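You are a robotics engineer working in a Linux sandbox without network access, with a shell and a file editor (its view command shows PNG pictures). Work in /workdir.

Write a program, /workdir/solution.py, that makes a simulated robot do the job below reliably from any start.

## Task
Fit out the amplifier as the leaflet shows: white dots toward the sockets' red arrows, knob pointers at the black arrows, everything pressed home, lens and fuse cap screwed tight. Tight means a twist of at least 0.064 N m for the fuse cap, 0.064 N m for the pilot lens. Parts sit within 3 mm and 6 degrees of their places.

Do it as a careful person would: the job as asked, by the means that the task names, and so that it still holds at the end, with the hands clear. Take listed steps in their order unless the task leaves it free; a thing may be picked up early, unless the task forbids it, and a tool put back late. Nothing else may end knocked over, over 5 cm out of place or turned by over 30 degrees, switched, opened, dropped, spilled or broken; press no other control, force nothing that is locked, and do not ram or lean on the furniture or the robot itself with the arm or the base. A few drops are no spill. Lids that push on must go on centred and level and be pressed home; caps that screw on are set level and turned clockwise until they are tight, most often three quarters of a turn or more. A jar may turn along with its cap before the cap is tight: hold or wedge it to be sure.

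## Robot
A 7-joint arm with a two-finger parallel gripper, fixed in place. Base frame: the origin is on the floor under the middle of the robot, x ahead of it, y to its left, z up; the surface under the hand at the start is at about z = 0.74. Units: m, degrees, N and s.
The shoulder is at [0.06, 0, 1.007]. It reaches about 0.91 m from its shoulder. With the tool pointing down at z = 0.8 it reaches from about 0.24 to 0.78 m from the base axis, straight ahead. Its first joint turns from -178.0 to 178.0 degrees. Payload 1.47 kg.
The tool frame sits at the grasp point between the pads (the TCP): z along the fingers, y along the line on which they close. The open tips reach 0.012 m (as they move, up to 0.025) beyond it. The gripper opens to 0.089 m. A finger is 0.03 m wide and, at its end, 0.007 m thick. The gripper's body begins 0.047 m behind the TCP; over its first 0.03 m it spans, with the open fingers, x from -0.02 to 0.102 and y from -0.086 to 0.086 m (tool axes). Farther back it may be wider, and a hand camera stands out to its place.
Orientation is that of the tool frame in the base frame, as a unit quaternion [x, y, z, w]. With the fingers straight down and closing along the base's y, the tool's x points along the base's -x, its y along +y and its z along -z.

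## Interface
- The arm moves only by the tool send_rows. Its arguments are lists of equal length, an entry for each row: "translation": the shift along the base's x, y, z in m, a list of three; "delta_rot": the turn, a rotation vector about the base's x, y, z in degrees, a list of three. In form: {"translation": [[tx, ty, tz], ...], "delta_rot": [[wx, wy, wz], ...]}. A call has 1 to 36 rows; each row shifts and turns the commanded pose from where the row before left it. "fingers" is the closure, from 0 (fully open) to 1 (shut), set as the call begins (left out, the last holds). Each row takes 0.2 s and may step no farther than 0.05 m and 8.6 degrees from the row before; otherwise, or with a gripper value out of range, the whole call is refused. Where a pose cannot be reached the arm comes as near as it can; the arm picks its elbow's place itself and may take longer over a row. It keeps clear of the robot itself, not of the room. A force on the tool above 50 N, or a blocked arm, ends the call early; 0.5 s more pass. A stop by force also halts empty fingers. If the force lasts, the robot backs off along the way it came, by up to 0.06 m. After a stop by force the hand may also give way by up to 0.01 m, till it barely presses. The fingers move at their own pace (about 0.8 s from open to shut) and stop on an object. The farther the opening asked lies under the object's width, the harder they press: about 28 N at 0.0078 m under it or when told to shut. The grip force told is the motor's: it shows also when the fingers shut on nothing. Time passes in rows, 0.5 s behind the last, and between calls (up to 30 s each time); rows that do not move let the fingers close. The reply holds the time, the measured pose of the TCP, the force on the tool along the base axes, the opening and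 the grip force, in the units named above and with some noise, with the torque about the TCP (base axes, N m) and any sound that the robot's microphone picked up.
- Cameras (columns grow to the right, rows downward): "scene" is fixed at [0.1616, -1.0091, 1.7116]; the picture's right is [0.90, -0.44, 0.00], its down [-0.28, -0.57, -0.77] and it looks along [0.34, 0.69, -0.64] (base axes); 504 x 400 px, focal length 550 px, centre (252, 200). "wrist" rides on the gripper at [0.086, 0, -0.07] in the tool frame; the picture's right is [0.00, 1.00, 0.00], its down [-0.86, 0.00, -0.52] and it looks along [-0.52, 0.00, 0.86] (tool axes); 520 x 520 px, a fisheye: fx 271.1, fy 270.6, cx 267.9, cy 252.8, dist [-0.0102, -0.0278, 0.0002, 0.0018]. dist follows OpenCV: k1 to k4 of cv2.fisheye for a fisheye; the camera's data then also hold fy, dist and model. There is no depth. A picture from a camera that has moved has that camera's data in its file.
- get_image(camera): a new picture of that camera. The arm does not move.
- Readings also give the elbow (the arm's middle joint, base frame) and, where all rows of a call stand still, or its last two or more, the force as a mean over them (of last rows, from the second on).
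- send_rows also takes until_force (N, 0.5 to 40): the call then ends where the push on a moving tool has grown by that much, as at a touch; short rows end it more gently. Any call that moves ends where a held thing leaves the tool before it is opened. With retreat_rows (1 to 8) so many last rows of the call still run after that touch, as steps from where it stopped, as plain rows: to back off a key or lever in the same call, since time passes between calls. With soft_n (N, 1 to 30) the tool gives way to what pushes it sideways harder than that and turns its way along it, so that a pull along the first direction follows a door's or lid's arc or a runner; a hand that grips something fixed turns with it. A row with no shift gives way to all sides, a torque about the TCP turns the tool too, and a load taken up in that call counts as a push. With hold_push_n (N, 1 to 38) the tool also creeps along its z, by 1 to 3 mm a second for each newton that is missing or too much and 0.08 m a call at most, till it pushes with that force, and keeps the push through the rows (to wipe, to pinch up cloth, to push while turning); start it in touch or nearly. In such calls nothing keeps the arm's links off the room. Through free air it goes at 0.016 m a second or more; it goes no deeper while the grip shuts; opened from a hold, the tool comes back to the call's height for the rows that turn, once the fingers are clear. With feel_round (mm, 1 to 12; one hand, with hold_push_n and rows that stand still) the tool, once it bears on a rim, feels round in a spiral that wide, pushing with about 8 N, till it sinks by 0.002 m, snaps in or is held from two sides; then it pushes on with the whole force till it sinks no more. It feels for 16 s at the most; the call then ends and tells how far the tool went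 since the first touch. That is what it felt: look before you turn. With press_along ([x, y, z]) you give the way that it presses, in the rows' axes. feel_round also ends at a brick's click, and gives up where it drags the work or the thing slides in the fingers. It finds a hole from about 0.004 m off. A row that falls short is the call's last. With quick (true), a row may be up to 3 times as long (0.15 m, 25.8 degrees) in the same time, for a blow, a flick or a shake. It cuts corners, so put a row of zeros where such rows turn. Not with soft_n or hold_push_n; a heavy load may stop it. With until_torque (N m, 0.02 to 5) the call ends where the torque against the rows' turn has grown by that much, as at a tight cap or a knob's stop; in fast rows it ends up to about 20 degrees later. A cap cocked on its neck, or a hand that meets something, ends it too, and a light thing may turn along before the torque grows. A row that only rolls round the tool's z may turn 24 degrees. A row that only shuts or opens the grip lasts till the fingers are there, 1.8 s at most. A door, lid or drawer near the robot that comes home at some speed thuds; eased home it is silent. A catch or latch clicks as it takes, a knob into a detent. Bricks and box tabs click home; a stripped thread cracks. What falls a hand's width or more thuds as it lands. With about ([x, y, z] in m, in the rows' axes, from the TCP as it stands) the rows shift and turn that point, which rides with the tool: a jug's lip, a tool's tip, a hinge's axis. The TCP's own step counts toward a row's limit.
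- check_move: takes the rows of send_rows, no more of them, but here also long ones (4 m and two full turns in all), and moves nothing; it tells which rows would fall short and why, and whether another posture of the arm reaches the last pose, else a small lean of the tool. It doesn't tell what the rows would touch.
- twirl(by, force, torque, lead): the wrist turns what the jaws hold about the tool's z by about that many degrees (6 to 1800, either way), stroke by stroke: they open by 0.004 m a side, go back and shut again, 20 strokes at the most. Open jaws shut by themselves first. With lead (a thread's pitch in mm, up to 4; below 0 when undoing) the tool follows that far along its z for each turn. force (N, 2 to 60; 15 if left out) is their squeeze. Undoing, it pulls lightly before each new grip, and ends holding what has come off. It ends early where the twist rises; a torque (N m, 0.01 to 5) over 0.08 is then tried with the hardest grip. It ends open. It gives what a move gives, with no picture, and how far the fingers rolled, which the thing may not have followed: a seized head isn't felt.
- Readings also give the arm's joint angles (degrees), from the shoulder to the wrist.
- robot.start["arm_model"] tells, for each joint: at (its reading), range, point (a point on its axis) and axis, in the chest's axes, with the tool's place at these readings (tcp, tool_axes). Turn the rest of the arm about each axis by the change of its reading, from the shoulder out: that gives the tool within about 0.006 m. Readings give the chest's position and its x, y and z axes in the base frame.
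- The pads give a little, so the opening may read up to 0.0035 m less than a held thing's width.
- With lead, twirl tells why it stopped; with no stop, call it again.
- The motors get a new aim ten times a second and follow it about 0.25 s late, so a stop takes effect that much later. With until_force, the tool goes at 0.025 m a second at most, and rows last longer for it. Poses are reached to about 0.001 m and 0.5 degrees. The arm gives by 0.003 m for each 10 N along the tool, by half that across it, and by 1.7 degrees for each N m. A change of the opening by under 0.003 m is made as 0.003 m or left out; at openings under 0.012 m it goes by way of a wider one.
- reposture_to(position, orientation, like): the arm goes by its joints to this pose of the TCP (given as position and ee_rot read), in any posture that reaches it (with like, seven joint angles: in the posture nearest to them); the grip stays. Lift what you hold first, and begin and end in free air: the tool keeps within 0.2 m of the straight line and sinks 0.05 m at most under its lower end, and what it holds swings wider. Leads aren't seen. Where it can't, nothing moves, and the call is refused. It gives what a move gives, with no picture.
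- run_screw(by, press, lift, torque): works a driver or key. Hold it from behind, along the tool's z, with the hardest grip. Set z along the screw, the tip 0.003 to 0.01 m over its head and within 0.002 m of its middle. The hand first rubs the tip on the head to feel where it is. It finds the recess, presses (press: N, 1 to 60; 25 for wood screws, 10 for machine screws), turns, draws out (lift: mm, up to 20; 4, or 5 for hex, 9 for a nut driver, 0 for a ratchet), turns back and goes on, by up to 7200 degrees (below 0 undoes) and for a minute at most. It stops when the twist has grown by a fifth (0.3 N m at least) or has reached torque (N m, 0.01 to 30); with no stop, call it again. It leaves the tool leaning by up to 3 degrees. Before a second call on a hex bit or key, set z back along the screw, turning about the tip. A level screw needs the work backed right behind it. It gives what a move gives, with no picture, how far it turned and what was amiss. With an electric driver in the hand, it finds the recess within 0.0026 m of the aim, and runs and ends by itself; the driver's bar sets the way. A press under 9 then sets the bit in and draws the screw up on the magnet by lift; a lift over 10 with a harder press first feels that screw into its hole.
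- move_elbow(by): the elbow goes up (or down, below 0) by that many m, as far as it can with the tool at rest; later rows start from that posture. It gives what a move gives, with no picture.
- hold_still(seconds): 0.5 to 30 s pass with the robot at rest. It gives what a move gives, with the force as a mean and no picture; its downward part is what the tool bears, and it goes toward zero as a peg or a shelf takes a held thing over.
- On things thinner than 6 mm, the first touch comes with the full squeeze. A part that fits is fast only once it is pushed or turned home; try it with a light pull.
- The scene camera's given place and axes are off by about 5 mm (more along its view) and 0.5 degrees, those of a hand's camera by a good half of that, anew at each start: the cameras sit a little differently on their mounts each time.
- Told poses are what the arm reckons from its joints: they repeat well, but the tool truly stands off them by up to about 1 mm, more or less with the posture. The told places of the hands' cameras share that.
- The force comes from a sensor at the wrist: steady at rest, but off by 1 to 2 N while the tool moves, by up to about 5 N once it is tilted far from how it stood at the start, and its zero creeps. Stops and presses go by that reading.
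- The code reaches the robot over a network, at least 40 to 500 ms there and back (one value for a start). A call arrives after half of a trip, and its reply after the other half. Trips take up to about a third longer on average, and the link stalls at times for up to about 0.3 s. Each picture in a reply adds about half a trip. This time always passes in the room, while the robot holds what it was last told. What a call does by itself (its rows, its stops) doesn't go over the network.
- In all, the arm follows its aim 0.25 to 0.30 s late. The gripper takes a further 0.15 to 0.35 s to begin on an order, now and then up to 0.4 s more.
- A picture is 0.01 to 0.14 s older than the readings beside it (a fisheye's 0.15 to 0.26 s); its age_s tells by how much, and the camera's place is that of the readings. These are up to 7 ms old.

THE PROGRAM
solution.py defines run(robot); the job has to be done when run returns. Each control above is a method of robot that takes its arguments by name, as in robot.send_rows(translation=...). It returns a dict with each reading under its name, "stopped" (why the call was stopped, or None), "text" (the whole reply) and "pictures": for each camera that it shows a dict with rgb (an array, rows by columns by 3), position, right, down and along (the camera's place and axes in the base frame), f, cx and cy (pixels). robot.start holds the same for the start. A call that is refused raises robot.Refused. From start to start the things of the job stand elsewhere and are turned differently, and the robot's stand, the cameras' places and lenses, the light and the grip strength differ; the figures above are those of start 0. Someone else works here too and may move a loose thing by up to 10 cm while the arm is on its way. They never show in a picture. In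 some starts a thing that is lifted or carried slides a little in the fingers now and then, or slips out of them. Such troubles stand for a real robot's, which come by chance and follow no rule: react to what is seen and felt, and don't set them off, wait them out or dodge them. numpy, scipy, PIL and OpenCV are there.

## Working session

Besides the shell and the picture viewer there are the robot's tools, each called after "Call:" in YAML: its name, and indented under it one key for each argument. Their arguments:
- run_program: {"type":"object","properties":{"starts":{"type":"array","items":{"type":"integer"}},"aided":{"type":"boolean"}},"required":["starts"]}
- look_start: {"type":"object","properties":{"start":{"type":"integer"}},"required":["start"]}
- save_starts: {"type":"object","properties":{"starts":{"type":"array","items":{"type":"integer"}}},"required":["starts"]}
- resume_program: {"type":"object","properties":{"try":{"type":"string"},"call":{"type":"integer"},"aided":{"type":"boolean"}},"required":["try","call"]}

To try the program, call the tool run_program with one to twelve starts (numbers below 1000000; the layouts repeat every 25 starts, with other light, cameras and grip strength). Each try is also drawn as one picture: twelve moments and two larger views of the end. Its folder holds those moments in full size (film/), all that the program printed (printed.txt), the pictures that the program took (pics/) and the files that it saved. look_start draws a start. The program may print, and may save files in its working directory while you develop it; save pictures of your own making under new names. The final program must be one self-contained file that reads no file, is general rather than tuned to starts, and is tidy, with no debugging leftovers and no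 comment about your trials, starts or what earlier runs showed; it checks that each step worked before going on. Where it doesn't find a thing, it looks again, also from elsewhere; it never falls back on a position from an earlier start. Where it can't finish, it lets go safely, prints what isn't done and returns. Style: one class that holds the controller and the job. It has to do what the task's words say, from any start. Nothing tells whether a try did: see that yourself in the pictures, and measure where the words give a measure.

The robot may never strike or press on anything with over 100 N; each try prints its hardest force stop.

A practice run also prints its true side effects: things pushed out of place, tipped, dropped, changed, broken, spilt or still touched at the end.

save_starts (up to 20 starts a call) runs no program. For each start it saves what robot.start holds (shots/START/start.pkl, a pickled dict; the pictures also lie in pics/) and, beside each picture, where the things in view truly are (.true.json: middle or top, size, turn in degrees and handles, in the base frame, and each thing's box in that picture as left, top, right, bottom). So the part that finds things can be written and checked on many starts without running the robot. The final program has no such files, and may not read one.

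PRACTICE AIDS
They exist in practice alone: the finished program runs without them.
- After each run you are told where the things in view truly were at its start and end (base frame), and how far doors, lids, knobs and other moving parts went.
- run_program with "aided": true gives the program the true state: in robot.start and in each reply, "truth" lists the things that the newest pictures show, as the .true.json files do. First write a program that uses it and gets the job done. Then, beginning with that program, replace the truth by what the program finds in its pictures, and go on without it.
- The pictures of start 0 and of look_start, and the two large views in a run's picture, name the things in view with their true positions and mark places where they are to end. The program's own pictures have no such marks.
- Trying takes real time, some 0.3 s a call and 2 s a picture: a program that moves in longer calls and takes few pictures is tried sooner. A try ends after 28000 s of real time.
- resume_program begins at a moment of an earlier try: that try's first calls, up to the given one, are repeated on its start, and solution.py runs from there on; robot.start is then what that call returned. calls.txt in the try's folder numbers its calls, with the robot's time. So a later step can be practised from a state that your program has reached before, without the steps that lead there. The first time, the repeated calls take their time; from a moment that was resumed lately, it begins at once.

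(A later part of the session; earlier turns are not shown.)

Call:
run_program:
  starts: [36,37,38,39,40,41,42,43,44,46,47,48]
  aided: true

```text
start 36: the program ran to its end; ended at 2684 s after 1412 calls; force stops 0; side effects: none; picture: runs/028_start36/film.png
truly, at the start (base frame, m): plug-in capacitor middle [0.7, 0.205, 0.789], turned -102.0 degrees; rectifier valve middle [0.727, -0.099, 0.766], turned 147.0 degrees; preamp valve middle [0.707, 0.118, 0.763], turned -154.0 degrees; preamp valve middle [0.668, 0.264, 0.763], turned -79.0 degrees; power valve middle [0.634, -0.199, 0.763], turned 84.0 degrees; power valve middle [0.537, -0.212, 0.763], turned 109.0 degrees; valve shield middle [0.559, 0.247, 0.768], turned 152.0 degrees; valve shield middle [0.694, 0.328, 0.767], turned 76.0 degrees; valve guard middle [0.681, -0.268, 0.783], turned -115.0 degrees; fuse cap middle [0.49, -0.28, 0.76], turned -90.0 degrees; pilot lens middle [0.473, -0.368, 0.757], turned 2.0 degrees; pointer knob middle [0.55, 0.19, 0.756], turned -65.0 degrees; pointer knob middle [0.442, 0.114, 0.749], turned -4.0 degrees; pointer knob middle [0.507, 0.305, 0.756], turned 33.0 degrees; amplifier chassis middle [0.565, -0.02, 0.809], turned -90.0 degrees; brown kit board middle [0.605, -0.02, 0.757], turned -90.0 degrees
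truly, at the end (base frame, m): plug-in capacitor middle [0.626, 0.011, 0.845], turned -90.0 degrees; rectifier valve middle [0.626, -0.053, 0.855], turned -90.0 degrees; preamp valve middle [0.556, 0.041, 0.84], turned -91.0 degrees; preamp valve middle [0.556, 0.104, 0.84], turned -91.0 degrees; power valve middle [0.556, -0.067, 0.85], turned -90.0 degrees; power valve middle [0.556, -0.121, 0.85], turned -90.0 degrees; valve shield middle [0.556, 0.104, 0.843], turned 98.0 degrees; valve shield middle [0.556, 0.041, 0.843], turned 22.0 degrees; valve guard middle [0.556, -0.094, 0.855], turned -90.0 degrees; fuse cap middle [0.5, -0.139, 0.83], turned -86.0 degrees; pilot lens middle [0.5, -0.076, 0.817], turned -55.0 degrees; pointer knob middle [0.5, 0.044, 0.816], turned -90.0 degrees; pointer knob middle [0.5, -0.011, 0.816], turned -89.0 degrees; pointer knob middle [0.5, 0.099, 0.816], turned -91.0 degrees; amplifier chassis middle [0.564, -0.021, 0.809], turned -90.0 degrees; brown kit board middle [0.604, -0.02, 0.757], turned -90.0 degrees
the fingers met something on their way to the power valve; trying again
the guard didn't go into its place; trying again
the amplifier is fitted out

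start 37: the program ran to its end; ended at 2300 s after 1205 calls; force stops 0; side effects: none; picture: runs/028_start37/film.png
truly, at the start (base frame, m): cartridge fuse middle [0.49, -0.23, 0.764], turned -90.0 degrees; plug-in capacitor middle [0.7, 0.205, 0.789], turned -102.0 degrees; rectifier valve middle [0.718, -0.07, 0.766], turned 161.0 degrees; preamp valve middle [0.703, 0.141, 0.763], turned 169.0 degrees; preamp valve middle [0.625, 0.28, 0.784], turned -105.0 degrees; power valve middle [0.625, -0.245, 0.794], turned -108.0 degrees; power valve middle [0.555, -0.205, 0.763], turned 82.0 degrees; valve shield middle [0.614, 0.352, 0.765], turned 22.0 degrees; valve shield middle [0.683, 0.306, 0.767], turned -131.0 degrees; valve guard middle [0.7, -0.341, 0.77], turned -61.0 degrees; fuse cap middle [0.5, -0.295, 0.76], turned 104.0 degrees; pilot lens middle [0.49, -0.332, 0.757], turned -90.0 degrees; pointer knob middle [0.561, 0.171, 0.756], turned -156.0 degrees; pointer knob middle [0.447, 0.208, 0.753], turned 150.0 degrees; pointer knob middle [0.496, 0.343, 0.749], turned 162.0 degrees; amplifier chassis middle [0.565, -0.02, 0.809], turned -90.0 degrees
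truly, at the end (base frame, m): plug-in capacitor middle [0.626, 0.013, 0.845], turned -88.0 degrees; rectifier valve middle [0.626, -0.051, 0.855], turned -90.0 degrees; preamp valve middle [0.556, 0.043, 0.84], turned -91.0 degrees; preamp valve middle [0.557, 0.106, 0.84], turned -89.0 degrees; power valve middle [0.556, -0.065, 0.85], turned -90.0 degrees; power valve middle [0.556, -0.119, 0.85], turned -90.0 degrees; valve shield middle [0.556, 0.043, 0.843], turned -132.0 degrees; valve shield middle [0.557, 0.106, 0.843], turned -39.0 degrees; valve guard middle [0.556, -0.092, 0.855], turned -90.0 degrees; fuse cap middle [0.5, -0.137, 0.83], turned 125.0 degrees; pilot lens middle [0.5, -0.074, 0.817], turned -154.0 degrees; pointer knob middle [0.501, 0.101, 0.816], turned -90.0 degrees; pointer knob middle [0.5, -0.009, 0.816], turned -92.0 degrees; pointer knob middle [0.5, 0.046, 0.816], turned -91.0 degrees; amplifier chassis middle [0.564, -0.019, 0.809], turned -90.0 degrees; brown kit board middle [0.604, -0.019, 0.757], turned -90.0 degrees
a move was stopped: the held thing left the tool; the commanded pose is now the measured one; trying again
the amplifier is fitted out

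start 38: the program ran to its end; ended at 2163 s after 1227 calls; force stops 1, the hardest at 50 N; side effects: none; picture: runs/028_start38/film.png
truly, at the start (base frame, m): plug-in capacitor middle [0.834, 0.27, 0.757], turned -79.0 degrees; rectifier valve middle [0.714, -0.199, 0.766], turned 0.0 degrees; preamp valve middle [0.641, 0.296, 0.763], turned -164.0 degrees; preamp valve middle [0.513, 0.263, 0.763], turned 64.0 degrees; power valve middle [0.792, -0.043, 0.763], turned -163.0 degrees; power valve middle [0.571, -0.284, 0.763], turned -71.0 degrees; valve shield middle [0.756, 0.321, 0.768], turned 129.0 degrees; valve shield middle [0.767, 0.41, 0.76], turned 98.0 degrees; valve guard middle [0.707, -0.28, 0.77], turned -17.0 degrees; fuse cap middle [0.509, -0.223, 0.76], turned -122.0 degrees; pilot lens middle [0.506, -0.275, 0.757], turned -96.0 degrees; pointer knob middle [0.6, 0.24, 0.756], turned -65.0 degrees; pointer knob middle [0.56, 0.258, 0.756], turned -81.0 degrees; pointer knob middle [0.521, 0.337, 0.756], turned -52.0 degrees; amplifier chassis middle [0.615, 0.03, 0.809], turned -90.0 degrees; brown kit board middle [0.655, 0.03, 0.757], turned -90.0 degrees
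truly, at the end (base frame, m): plug-in capacitor middle [0.678, 0.062, 0.845], turned -90.0 degrees; rectifier valve middle [0.678, -0.002, 0.855], turned -90.0 degrees; preamp valve middle [0.608, 0.155, 0.84], turned -92.0 degrees; preamp valve middle [0.608, 0.092, 0.84], turned -90.0 degrees; power valve middle [0.608, -0.07, 0.85], turned -89.0 degrees; power valve middle [0.608, -0.016, 0.85], turned -90.0 degrees; valve shield middle [0.608, 0.092, 0.843], turned 54.0 degrees; valve shield middle [0.608, 0.155, 0.843], turned -10.0 degrees; valve guard middle [0.608, -0.043, 0.855], turned -90.0 degrees; fuse cap middle [0.552, -0.088, 0.83], turned -157.0 degrees; pilot lens middle [0.552, -0.025, 0.817], turned -145.0 degrees; pointer knob middle [0.552, 0.15, 0.816], turned -90.0 degrees; pointer knob middle [0.552, 0.095, 0.816], turned -90.0 degrees; pointer knob middle [0.552, 0.04, 0.816], turned -90.0 degrees; amplifier chassis middle [0.616, 0.03, 0.809], turned -90.0 degrees; brown kit board middle [0.656, 0.03, 0.757], turned -90.0 degrees
the lens didn't catch its thread; trying again
the amplifier is fitted out

start 39: the program ran to its end; ended at 2215 s after 1290 calls; force stops 1, the hardest at 50 N; side effects: none; picture: runs/028_start39/film.png
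truly, at the start (base frame, m): plug-in capacitor middle [0.603, -0.225, 0.765], turned -33.0 degrees; rectifier valve middle [0.517, 0.072, 0.766], turned 0.0 degrees; preamp valve middle [0.396, -0.251, 0.755], turned -171.0 degrees; preamp valve middle [0.506, -0.354, 0.755], turned -118.0 degrees; power valve middle [0.432, 0.114, 0.756], turned 2.0 degrees; power valve middle [0.645, 0.245, 0.794], turned 100.0 degrees; valve shield middle [0.676, -0.312, 0.767], turned -18.0 degrees; valve shield middle [0.433, -0.329, 0.766], turned -175.0 degrees; valve guard middle [0.526, 0.297, 0.789], turned -3.0 degrees; fuse cap middle [0.698, 0.26, 0.76], turned 175.0 degrees; pilot lens middle [0.674, 0.366, 0.757], turned 133.0 degrees; pointer knob middle [0.651, -0.219, 0.756], turned 56.0 degrees; pointer knob middle [0.697, -0.175, 0.756], turned 6.0 degrees; pointer knob middle [0.708, -0.245, 0.756], turned 100.0 degrees; amplifier leaflet middle [0.323, 0.304, 0.873], turned 90.0 degrees; amplifier chassis middle [0.635, 0.02, 0.809], turned 90.0 degrees
truly, at the end (base frame, m): plug-in capacitor middle [0.573, -0.011, 0.845], turned 90.0 degrees; rectifier valve middle [0.572, 0.053, 0.855], turned 88.0 degrees; preamp valve middle [0.643, -0.041, 0.84], turned 91.0 degrees; power valve middle [0.642, 0.121, 0.85], turned 90.0 degrees; power valve middle [0.642, 0.067, 0.85], turned 90.0 degrees; valve shield middle [0.643, -0.104, 0.843], turned -67.0 degrees; valve shield middle [0.643, -0.041, 0.843], turned 127.0 degrees; valve guard middle [0.642, 0.094, 0.855], turned 90.0 degrees; fuse cap middle [0.698, 0.139, 0.83], turned -100.0 degrees; pilot lens middle [0.698, 0.076, 0.817], turned 104.0 degrees; pointer knob middle [0.699, -0.099, 0.816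], turned 90.0 degrees; pointer knob middle [0.699, -0.044, 0.816], turned 90.0 degrees; pointer knob middle [0.699, 0.011, 0.816], turned 89.0 degrees; amplifier chassis middle [0.635, 0.021, 0.809], turned 90.0 degrees; brown kit board middle [0.595, 0.02, 0.757], turned 90.0 degrees; amplifier leaflet middle [0.316, 0.318, 0.873], turned 91.0 degrees
the amplifier is fitted out

start 40: the program ran to its end; ended at 2132 s after 1161 calls; force stops 0; side effects: none; picture: runs/028_start40/film.png
truly, at the start (base frame, m): plug-in capacitor middle [0.724, -0.337, 0.764], turned 58.0 degrees; rectifier valve middle [0.64, -0.471, 0.766], turned -15.0 degrees; preamp valve middle [0.693, -0.261, 0.784], turned -115.0 degrees; preamp valve middle [0.67, -0.014, 0.755], turned 108.0 degrees; power valve middle [0.575, -0.545, 0.763], turned 40.0 degrees; power valve middle [0.325, -0.53, 0.794], turned -125.0 degrees; valve shield middle [0.865, -0.233, 0.759], turned 42.0 degrees; valve shield middle [0.711, -0.134, 0.767], turned 115.0 degrees; valve guard middle [0.329, -0.647, 0.798], turned -45.0 degrees; fuse cap middle [0.268, -0.552, 0.76], turned -95.0 degrees; pilot lens middle [0.224, -0.602, 0.757], turned -82.0 degrees; pointer knob middle [0.629, -0.219, 0.756], turned -110.0 degrees; pointer knob middle [0.528, -0.125, 0.749], turned -147.0 degrees; pointer knob middle [0.633, -0.1, 0.756], turned 65.0 degrees
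truly, at the end (base frame, m): plug-in capacitor middle [0.558, -0.4, 0.845], turned -137.0 degrees; rectifier valve middle [0.513, -0.445, 0.855], turned -134.0 degrees; power valve middle [0.415, -0.444, 0.85], turned -134.0 degrees; power valve middle [0.453, -0.405, 0.85], turned -135.0 degrees; valve shield middle [0.574, -0.284, 0.843], turned -116.0 degrees; valve shield middle [0.53, -0.329, 0.843], turned 37.0 degrees; valve guard middle [0.434, -0.424, 0.855], turned 45.0 degrees; fuse cap middle [0.363, -0.417, 0.83], turned 35.0 degrees; pilot lens middle [0.407, -0.372, 0.817], turned 108.0 degrees; pointer knob middle [0.531, -0.248, 0.816], turned -134.0 degrees; pointer knob middle [0.492, -0.287, 0.816], turned -135.0 degrees; pointer knob middle [0.453, -0.326, 0.816], turned -138.0 degrees; amplifier chassis middle [0.491, -0.378, 0.809], turned -135.0 degrees; brown kit board middle [0.52, -0.407, 0.757], turned -135.0 degrees; amplifier leaflet middle [0.537, -0.778, 0.873], turned -135.0 degrees
the amplifier is fitted out

start 41: the program ran to its end; ended at 2630 s after 1394 calls; force stops 0; side effects: none; picture: runs/028_start41/film.png
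truly, at the start (base frame, m): plug-in capacitor middle [0.707, 0.263, 0.764], turned 140.0 degrees; rectifier valve middle [0.667, -0.152, 0.765], turned 5.0 degrees; preamp valve middle [0.599, 0.283, 0.763], turned -168.0 degrees; preamp valve middle [0.548, 0.43, 0.763], turned 121.0 degrees; power valve middle [0.691, 0.02, 0.763], turned 147.0 degrees; power valve middle [0.664, -0.348, 0.755], turned -38.0 degrees; valve shield middle [0.657, 0.443, 0.765], turned 174.0 degrees; valve shield middle [0.705, 0.36, 0.767], turned -150.0 degrees; valve guard middle [0.64, -0.225, 0.798], turned 0.0 degrees; fuse cap middle [0.527, -0.159, 0.76], turned 42.0 degrees; pilot lens middle [0.534, -0.234, 0.757], turned 37.0 degrees; pointer knob middle [0.55, 0.29, 0.756], turned -65.0 degrees; pointer knob middle [0.505, 0.303, 0.756], turned 92.0 degrees; pointer knob middle [0.498, 0.38, 0.756], turned 38.0 degrees; amplifier chassis middle [0.565, 0.08, 0.809], turned -90.0 degrees; brown kit board middle [0.605, 0.08, 0.757], turned -90.0 degrees
truly, at the end (base frame, m): plug-in capacitor middle [0.628, 0.112, 0.845], turned -89.0 degrees; rectifier valve middle [0.628, 0.048, 0.855], turned -90.0 degrees; preamp valve middle [0.558, 0.205, 0.84], turned -89.0 degrees; preamp valve middle [0.558, 0.142, 0.84], turned -90.0 degrees; power valve middle [0.558, 0.034, 0.85], turned -90.0 degrees; power valve middle [0.558, -0.02, 0.85], turned -90.0 degrees; valve shield middle [0.558, 0.205, 0.843], turned 104.0 degrees; valve shield middle [0.558, 0.142, 0.843], turned -84.0 degrees; valve guard middle [0.558, 0.007, 0.855], turned 90.0 degrees; fuse cap middle [0.502, -0.038, 0.83], turned -127.0 degrees; pilot lens middle [0.502, 0.025, 0.817], turned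 -28.0 degrees; pointer knob middle [0.502, 0.09, 0.816], turned -90.0 degrees; pointer knob middle [0.502, 0.2, 0.816], turned -92.0 degrees; pointer knob middle [0.502, 0.145, 0.816], turned -89.0 degrees; amplifier chassis middle [0.566, 0.08, 0.809], turned -90.0 degrees; brown kit board middle [0.606, 0.08, 0.757], turned -90.0 degrees
the rectifier slipped out of the fingers; trying again
the shield slipped out of the fingers; trying again
the shield slipped out of the fingers; trying again
the fuse didn't go into its place; trying again
the amplifier is fitted out

start 42: the program ran to its end; ended at 2592 s after 1365 calls; force stops 0; side effects: none; picture: runs/028_start42/film.png
truly, at the start (base frame, m): plug-in capacitor middle [0.719, 0.146, 0.765], turned 54.0 degrees; rectifier valve middle [0.62, -0.202, 0.765], turned -77.0 degrees; preamp valve middle [0.67, 0.209, 0.763], turned -73.0 degrees; preamp valve middle [0.636, 0.312, 0.763], turned 41.0 degrees; power valve middle [0.746, -0.081, 0.763], turned -164.0 degrees; power valve middle [0.485, -0.498, 0.755], turned -105.0 degrees; valve shield middle [0.764, 0.3, 0.766], turned -1.0 degrees; valve shield middle [0.533, 0.24, 0.768], turned -165.0 degrees; valve guard middle [0.622, -0.313, 0.77], turned -176.0 degrees; fuse cap middle [0.49, -0.28, 0.76], turned -90.0 degrees; pilot lens middle [0.49, -0.332, 0.757], turned -90.0 degrees; pointer knob middle [0.55, 0.19, 0.756], turned -65.0 degrees; pointer knob middle [0.477, 0.176, 0.756], turned 28.0 degrees; pointer knob middle [0.476, 0.325, 0.756], turned -74.0 degrees; amplifier chassis middle [0.565, -0.02, 0.809], turned -90.0 degrees
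truly, at the end (base frame, m): plug-in capacitor middle [0.628, 0.011, 0.845], turned -89.0 degrees; rectifier valve middle [0.628, -0.053, 0.855], turned -91.0 degrees; preamp valve middle [0.558, 0.104, 0.84], turned -89.0 degrees; preamp valve middle [0.558, 0.041, 0.84], turned -91.0 degrees; power valve middle [0.558, -0.067, 0.85], turned -89.0 degrees; power valve middle [0.558, -0.121, 0.85], turned -90.0 degrees; valve shield middle [0.558, 0.104, 0.843], turned -53.0 degrees; valve shield middle [0.558, 0.041, 0.843], turned -68.0 degrees; valve guard middle [0.558, -0.094, 0.855], turned -90.0 degrees; fuse cap middle [0.502, -0.139, 0.83], turned -95.0 degrees; pilot lens middle [0.502, -0.076, 0.817], turned 81.0 degrees; pointer knob middle [0.502, -0.011, 0.816], turned -92.0 degrees; pointer knob middle [0.502, 0.099, 0.816], turned -90.0 degrees; pointer knob middle [0.502, 0.044, 0.816], turned -87.0 degrees; amplifier chassis middle [0.566, -0.021, 0.809], turned -90.0 degrees; brown kit board middle [0.606, -0.02, 0.757], turned -90.0 degrees
a move was stopped: the held thing left the tool; the commanded pose is now the measured one; trying again
the lens didn't catch its thread; trying again
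the amplifier is fitted out

start 43: the program ran to its end; ended at 1865 s after 1017 calls; force stops 0; side effects: none; picture: runs/028_start43/film.png
truly, at the start (base frame, m): plug-in capacitor middle [0.738, 0.223, 0.765], turned -168.0 degrees; rectifier valve middle [0.716, 0.077, 0.766], turned 103.0 degrees; preamp valve middle [0.78, 0.393, 0.758], turned 105.0 degrees; preamp valve middle [0.583, 0.371, 0.763], turned -161.0 degrees; power valve middle [0.739, -0.009, 0.763], turned -152.0 degrees; power valve middle [0.536, -0.204, 0.763], turned 18.0 degrees; valve shield middle [0.468, 0.352, 0.768], turned 170.0 degrees; valve shield middle [0.695, 0.455, 0.759], turned 75.0 degrees; valve guard middle [0.618, -0.169, 0.777], turned -47.0 degrees; fuse cap middle [0.477, -0.193, 0.76], turned 127.0 degrees; pilot lens middle [0.47, -0.257, 0.757], turned 156.0 degrees; pointer knob middle [0.55, 0.29, 0.756], turned -65.0 degrees; pointer knob middle [0.469, 0.277, 0.756], turned -47.0 degrees; pointer knob middle [0.491, 0.442, 0.749], turned -36.0 degrees
truly, at the end (base frame, m): cartridge fuse middle [0.529, -0.042, 0.807], turned 80.0 degrees; plug-in capacitor middle [0.627, 0.112, 0.845], turned -90.0 degrees; rectifier valve middle [0.627, 0.048, 0.855], turned -87.0 degrees; preamp valve middle [0.558, 0.205, 0.842], turned -85.0 degrees; preamp valve middle [0.557, 0.142, 0.842], turned -89.0 degrees; power valve middle [0.557, 0.034, 0.85], turned -90.0 degrees; power valve middle [0.557, -0.02, 0.85], turned -88.0 degrees; valve shield middle [0.557, 0.205, 0.843], turned 141.0 degrees; valve shield middle [0.557, 0.142, 0.843], turned -91.0 degrees; valve guard middle [0.557, 0.007, 0.855], turned 90.0 degrees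; fuse cap middle [0.477, -0.193, 0.76], turned 127.0 degrees; pilot lens middle [0.47, -0.257, 0.757], turned 156.0 degrees; pointer knob middle [0.55, 0.29, 0.756], turned -65.0 degrees; pointer knob middle [0.469, 0.277, 0.756], turned -47.0 degrees; pointer knob middle [0.491, 0.442, 0.749], turned -36.0 degrees; amplifier chassis middle [0.565, 0.08, 0.809], turned -90.0 degrees
the fuse isn't home; trying again
no way to take the fuse; trying again
no way to take the fuse; trying again
no way to take the fuse; trying again
no way to take the fuse; trying again
no way to take the fuse; trying again
stopped: the fuse couldn't be fitted
not done: fuse, lens, fuse cap, knob, knob, knob

start 44: the program ran to its end; ended at 2135 s after 1254 calls; force stops 0; side effects: none; picture: runs/028_start44/film.png
truly, at the start (base frame, m): plug-in capacitor middle [0.728, 0.049, 0.764], turned -118.0 degrees; rectifier valve middle [0.77, -0.193, 0.766], turned -47.0 degrees; preamp valve middle [0.646, 0.094, 0.763], turned 171.0 degrees; preamp valve middle [0.612, 0.143, 0.763], turned -129.0 degrees; power valve middle [0.803, -0.339, 0.762], turned -50.0 degrees; power valve middle [0.418, -0.513, 0.755], turned -134.0 degrees; valve shield middle [0.594, 0.215, 0.767], turned 133.0 degrees; valve shield middle [0.721, 0.172, 0.767], turned 130.0 degrees; valve guard middle [0.58, -0.409, 0.77], turned -110.0 degrees; fuse cap middle [0.511, -0.383, 0.76], turned -81.0 degrees; pilot lens middle [0.545, -0.466, 0.757], turned -89.0 degrees; pointer knob middle [0.6, 0.09, 0.756], turned -65.0 degrees; pointer knob middle [0.553, 0.083, 0.756], turned 24.0 degrees; pointer knob middle [0.533, 0.171, 0.756], turned -153.0 degrees; amplifier chassis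 middle [0.615, -0.12, 0.809], turned -90.0 degrees; brown kit board middle [0.655, -0.12, 0.757], turned -90.0 degrees
truly, at the end (base frame, m): plug-in capacitor middle [0.678, -0.088, 0.845], turned -89.0 degrees; rectifier valve middle [0.678, -0.152, 0.855], turned -90.0 degrees; power valve middle [0.608, -0.166, 0.85], turned -90.0 degrees; power valve middle [0.608, -0.22, 0.85], turned -90.0 degrees; valve shield middle [0.608, -0.058, 0.843], turned 70.0 degrees; valve shield middle [0.608, 0.005, 0.843], turned -52.0 degrees; valve guard middle [0.608, -0.193, 0.855], turned -90.0 degrees; fuse cap middle [0.552, -0.238, 0.83], turned -115.0 degrees; pilot lens middle [0.552, -0.175, 0.817], turned 48.0 degrees; pointer knob middle [0.552, -0.11, 0.816], turned -91.0 degrees; pointer knob middle [0.552, -0.055, 0.816], turned -90.0 degrees; pointer knob middle [0.552, 0.0, 0.816], turned -90.0 degrees; amplifier chassis middle [0.616, -0.12, 0.809], turned -90.0 degrees; brown kit board middle [0.655, -0.12, 0.757], turned -90.0 degrees; amplifier leaflet middle [0.93, -0.37, 0.873], turned -90.0 degrees
the amplifier is fitted out

start 46: the program ran to its end; ended at 965 s after 504 calls; force stops 0; side effects: none; picture: runs/028_start46/film.png
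truly, at the start (base frame, m): plug-in capacitor middle [0.717, 0.026, 0.764], turned -163.0 degrees; rectifier valve middle [0.756, -0.179, 0.766], turned -4.0 degrees; preamp valve middle [0.65, 0.027, 0.763], turned -58.0 degrees; preamp valve middle [0.902, 0.133, 0.755], turned -174.0 degrees; power valve middle [0.742, -0.338, 0.763], turned 110.0 degrees; power valve middle [0.39, -0.357, 0.755], turned 158.0 degrees; valve shield middle [0.537, 0.163, 0.767], turned 101.0 degrees; valve shield middle [0.736, 0.148, 0.767], turned -169.0 degrees; valve guard middle [0.69, -0.475, 0.798], turned 0.0 degrees; fuse cap middle [0.51, -0.442, 0.76], turned 123.0 degrees; pilot lens middle [0.522, -0.504, 0.757], turned 178.0 degrees; pointer knob middle [0.594, 0.071, 0.756], turned 39.0 degrees; pointer knob middle [0.566, 0.024, 0.756], turned -40.0 degrees; pointer knob middle [0.542, 0.095, 0.756], turned -80.0 degrees
truly, at the end (base frame, m): cartridge fuse middle [0.54, -0.38, 0.764], turned -90.0 degrees; plug-in capacitor middle [0.677, -0.138, 0.845], turned -91.0 degrees; rectifier valve middle [0.677, -0.202, 0.855], turned -89.0 degrees; preamp valve middle [0.607, -0.045, 0.84], turned -89.0 degrees; preamp valve middle [0.901, 0.099, 0.755], turned -170.0 degrees; power valve middle [0.743, -0.338, 0.763], turned 110.0 degrees; power valve middle [0.39, -0.357, 0.755], turned 158.0 degrees; valve shield middle [0.537, 0.163, 0.767], turned 101.0 degrees; valve shield middle [0.736, 0.148, 0.767], turned -169.0 degrees; valve guard middle [0.69, -0.475, 0.798], turned 0.0 degrees; fuse cap middle [0.51, -0.442, 0.76], turned 123.0 degrees; pilot lens middle [0.522, -0.504, 0.757], turned 178.0 degrees; pointer knob middle [0.594, 0.071, 0.756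], turned 39.0 degrees; pointer knob middle [0.566, 0.024, 0.756], turned -40.0 degrees; pointer knob middle [0.542, 0.095, 0.756], turned -80.0 degrees; amplifier chassis middle [0.615, -0.17, 0.809], turned -90.0 degrees
the preamp valve slipped out of the fingers; trying again
no way to take the preamp valve; trying again
no way to take the preamp valve; trying again
no way to take the preamp valve; trying again
no way to take the preamp valve; trying again
no way to take the preamp valve; trying again
no way to take the preamp valve; trying again
stopped: the preamp valve couldn't be fitted
not done: preamp valve, power valve, power valve, shield, shield, guard, fuse, lens, fuse cap, knob, knob, knob

start 47: the program ran to its end; ended at 1524 s after 923 calls; force stops 0; side effects: none; picture: runs/028_start47/film.png
truly, at the start (base frame, m): plug-in capacitor middle [0.738, 0.158, 0.764], turned 87.0 degrees; rectifier valve middle [0.73, -0.23, 0.766], turned 114.0 degrees; preamp valve middle [0.693, 0.042, 0.763], turned 110.0 degrees; preamp valve middle [0.425, 0.094, 0.755], turned -128.0 degrees; power valve middle [0.733, -0.027, 0.763], turned -66.0 degrees; power valve middle [0.447, -0.349, 0.761], turned -126.0 degrees; valve shield middle [0.744, 0.225, 0.767], turned 173.0 degrees; valve shield middle [0.627, 0.383, 0.759], turned 89.0 degrees; valve guard middle [0.64, -0.425, 0.798], turned 0.0 degrees; fuse cap middle [0.5, -0.367, 0.76], turned -116.0 degrees; pilot lens middle [0.494, -0.469, 0.757], turned -101.0 degrees; pointer knob middle [0.523, 0.071, 0.756], turned 157.0 degrees; pointer knob middle [0.44, 0.056, 0.749], turned 29.0 degrees; pointer knob middle [0.486, 0.201, 0.756], turned 44.0 degrees; amplifier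 chassis middle [0.565, -0.12, 0.809], turned -90.0 degrees
truly, at the end (base frame, m): cartridge fuse middle [0.49, -0.33, 0.764], turned -90.0 degrees; plug-in capacitor middle [0.627, -0.088, 0.845], turned -91.0 degrees; rectifier valve middle [0.627, -0.152, 0.855], turned -89.0 degrees; preamp valve middle [0.557, -0.058, 0.84], turned -91.0 degrees; power valve middle [0.557, -0.166, 0.85], turned -90.0 degrees; power valve middle [0.557, -0.22, 0.85], turned -89.0 degrees; valve shield middle [0.557, 0.005, 0.843], turned -44.0 degrees; valve shield middle [0.63, 0.383, 0.759], turned 98.0 degrees; valve guard middle [0.64, -0.425, 0.798], turned 0.0 degrees; fuse cap middle [0.5, -0.367, 0.76], turned -116.0 degrees; pilot lens middle [0.494, -0.469, 0.757], turned -101.0 degrees; pointer knob middle [0.523, 0.071, 0.756], turned 157.0 degrees; pointer knob middle [0.44, 0.056, 0.749], turned 29.0 degrees; pointer knob middle [0.486, 0.201, 0.756], turned 44.0 degrees; amplifier chassis middle [0.565, -0.12, 0.809], turned -90.0 degrees; brown kit board middle [0.605, -0.12, 0.757], turned -90.0 degrees
a move was stopped: the held thing left the tool; the commanded pose is now the measured one; trying again
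the fingers met something on their way to the shield; trying again
the shield slipped out of the fingers; trying again
the fingers met something on their way to the shield; trying again
the shield slipped out of the fingers; trying again
the shield slipped out of the fingers; trying again
the shield didn't come free; trying again
stopped: the shield couldn't be fitted
not done: shield, guard, fuse, lens, fuse cap, knob, knob, knob

start 48: the program ran to its end; ended at 2458 s after 1249 calls; force stops 0; side effects: none; picture: runs/028_start48/film.png
truly, at the start (base frame, m): plug-in capacitor middle [0.708, 0.046, 0.765], turned 84.0 degrees; rectifier valve middle [0.717, -0.315, 0.766], turned -70.0 degrees; preamp valve middle [0.657, 0.144, 0.763], turned -100.0 degrees; preamp valve middle [0.738, 0.172, 0.763], turned -137.0 degrees; power valve middle [0.733, -0.183, 0.763], turned -41.0 degrees; power valve middle [0.537, -0.37, 0.763], turned 48.0 degrees; valve shield middle [0.549, 0.223, 0.767], turned -129.0 degrees; valve shield middle [0.474, 0.245, 0.765], turned 91.0 degrees; valve guard middle [0.667, -0.432, 0.77], turned -121.0 degrees; fuse cap middle [0.49, -0.38, 0.76], turned -90.0 degrees; pilot lens middle [0.465, -0.442, 0.757], turned 115.0 degrees; pointer knob middle [0.55, 0.09, 0.756], turned -65.0 degrees; pointer knob middle [0.492, 0.09, 0.756], turned -130.0 degrees; pointer knob middle [0.445, 0.15, 0.753], turned 80.0 degrees; amplifier chassis middle [0.565, -0.12, 0.809], turned -90.0 degrees; brown kit board middle [0.605, -0.12, 0.757], turned -90.0 degrees
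truly, at the end (base frame, m): plug-in capacitor middle [0.627, -0.088, 0.845], turned -92.0 degrees; rectifier valve middle [0.627, -0.152, 0.855], turned -90.0 degrees; preamp valve middle [0.557, 0.005, 0.84], turned -91.0 degrees; preamp valve middle [0.557, -0.058, 0.84], turned -90.0 degrees; power valve middle [0.557, -0.166, 0.85], turned -92.0 degrees; power valve middle [0.557, -0.22, 0.85], turned -90.0 degrees; valve shield middle [0.557, 0.005, 0.843], turned -53.0 degrees; valve shield middle [0.557, -0.058, 0.843], turned -172.0 degrees; valve guard middle [0.557, -0.193, 0.855], turned 90.0 degrees; fuse cap middle [0.501, -0.238, 0.83], turned -139.0 degrees; pilot lens middle [0.501, -0.175, 0.817], turned 80.0 degrees; pointer knob middle [0.501, -0.055, 0.816], turned -88.0 degrees; pointer knob middle [0.501, 0.0, 0.816], turned -89.0 degrees; pointer knob middle [0.501, -0.11, 0.816], turned -91.0 degrees; amplifier chassis middle [0.565, -0.12, 0.809], turned -90.0 degrees; brown kit board middle [0.605, -0.12, 0.757], turned -90.0 degrees
the amplifier is fitted out
```

```bash
cd /workdir && ls && wc -l src/*.py
```

```text
__pycache__
ba1.py
build.sh
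clean_v1.py
ed.py
exp
k.sh
kin_test.py
l.sh
lint.py
ll.sh
meas.py
off.py
pics
r.sh
runs
s.sh
shots
solution.py
src
src_c10
src_c6
src_c7
src_c8
src_c9
start0
t_a.py
t_cal.py
t_cand.py
t_col.py
t_crop.py
t_dbg.py
t_det.py
t_dim.py
t_dot.py
t_end.py
t_end2.py
t_eq.py
t_g.py
t_gap.py
t_gmm.py
t_h.py
t_hand.py
t_hand2.py
t_hist.py
t_ik.py
t_k.py
t_kit.py
t_knob.py
t_knob2.py
t_lamp.py
t_lay.py
t_map.py
t_none.py
t_plan.py
t_q.py
t_res.py
t_rich.py
t_ring.py
t_roll.py
t_scr.py
t_sh.py
t_shd.py
t_shd2.py
t_show.py
t_st.py
t_sur.py
t_sv.py
t_true.py
t_v.py
t_x.py
t_yaw.py
tmp
tools_sheet.py
    24 src/00_head.py
   252 src/10_util.py
    37 src/20_kit.py
   172 src/22_parts.py
    99 src/24_holds.py
   168 src/30_control.py
   171 src/40_camera.py
   312 src/50_see.py
   167 src/55_marks.py
   184 src/60_plan.py
   212 src/70_skills.py
   249 src/80_job.py
     4 src/90_run.py
    90 src/base0.py
   108 src/dev.py
    47 src/vt.py
  2296 total
```

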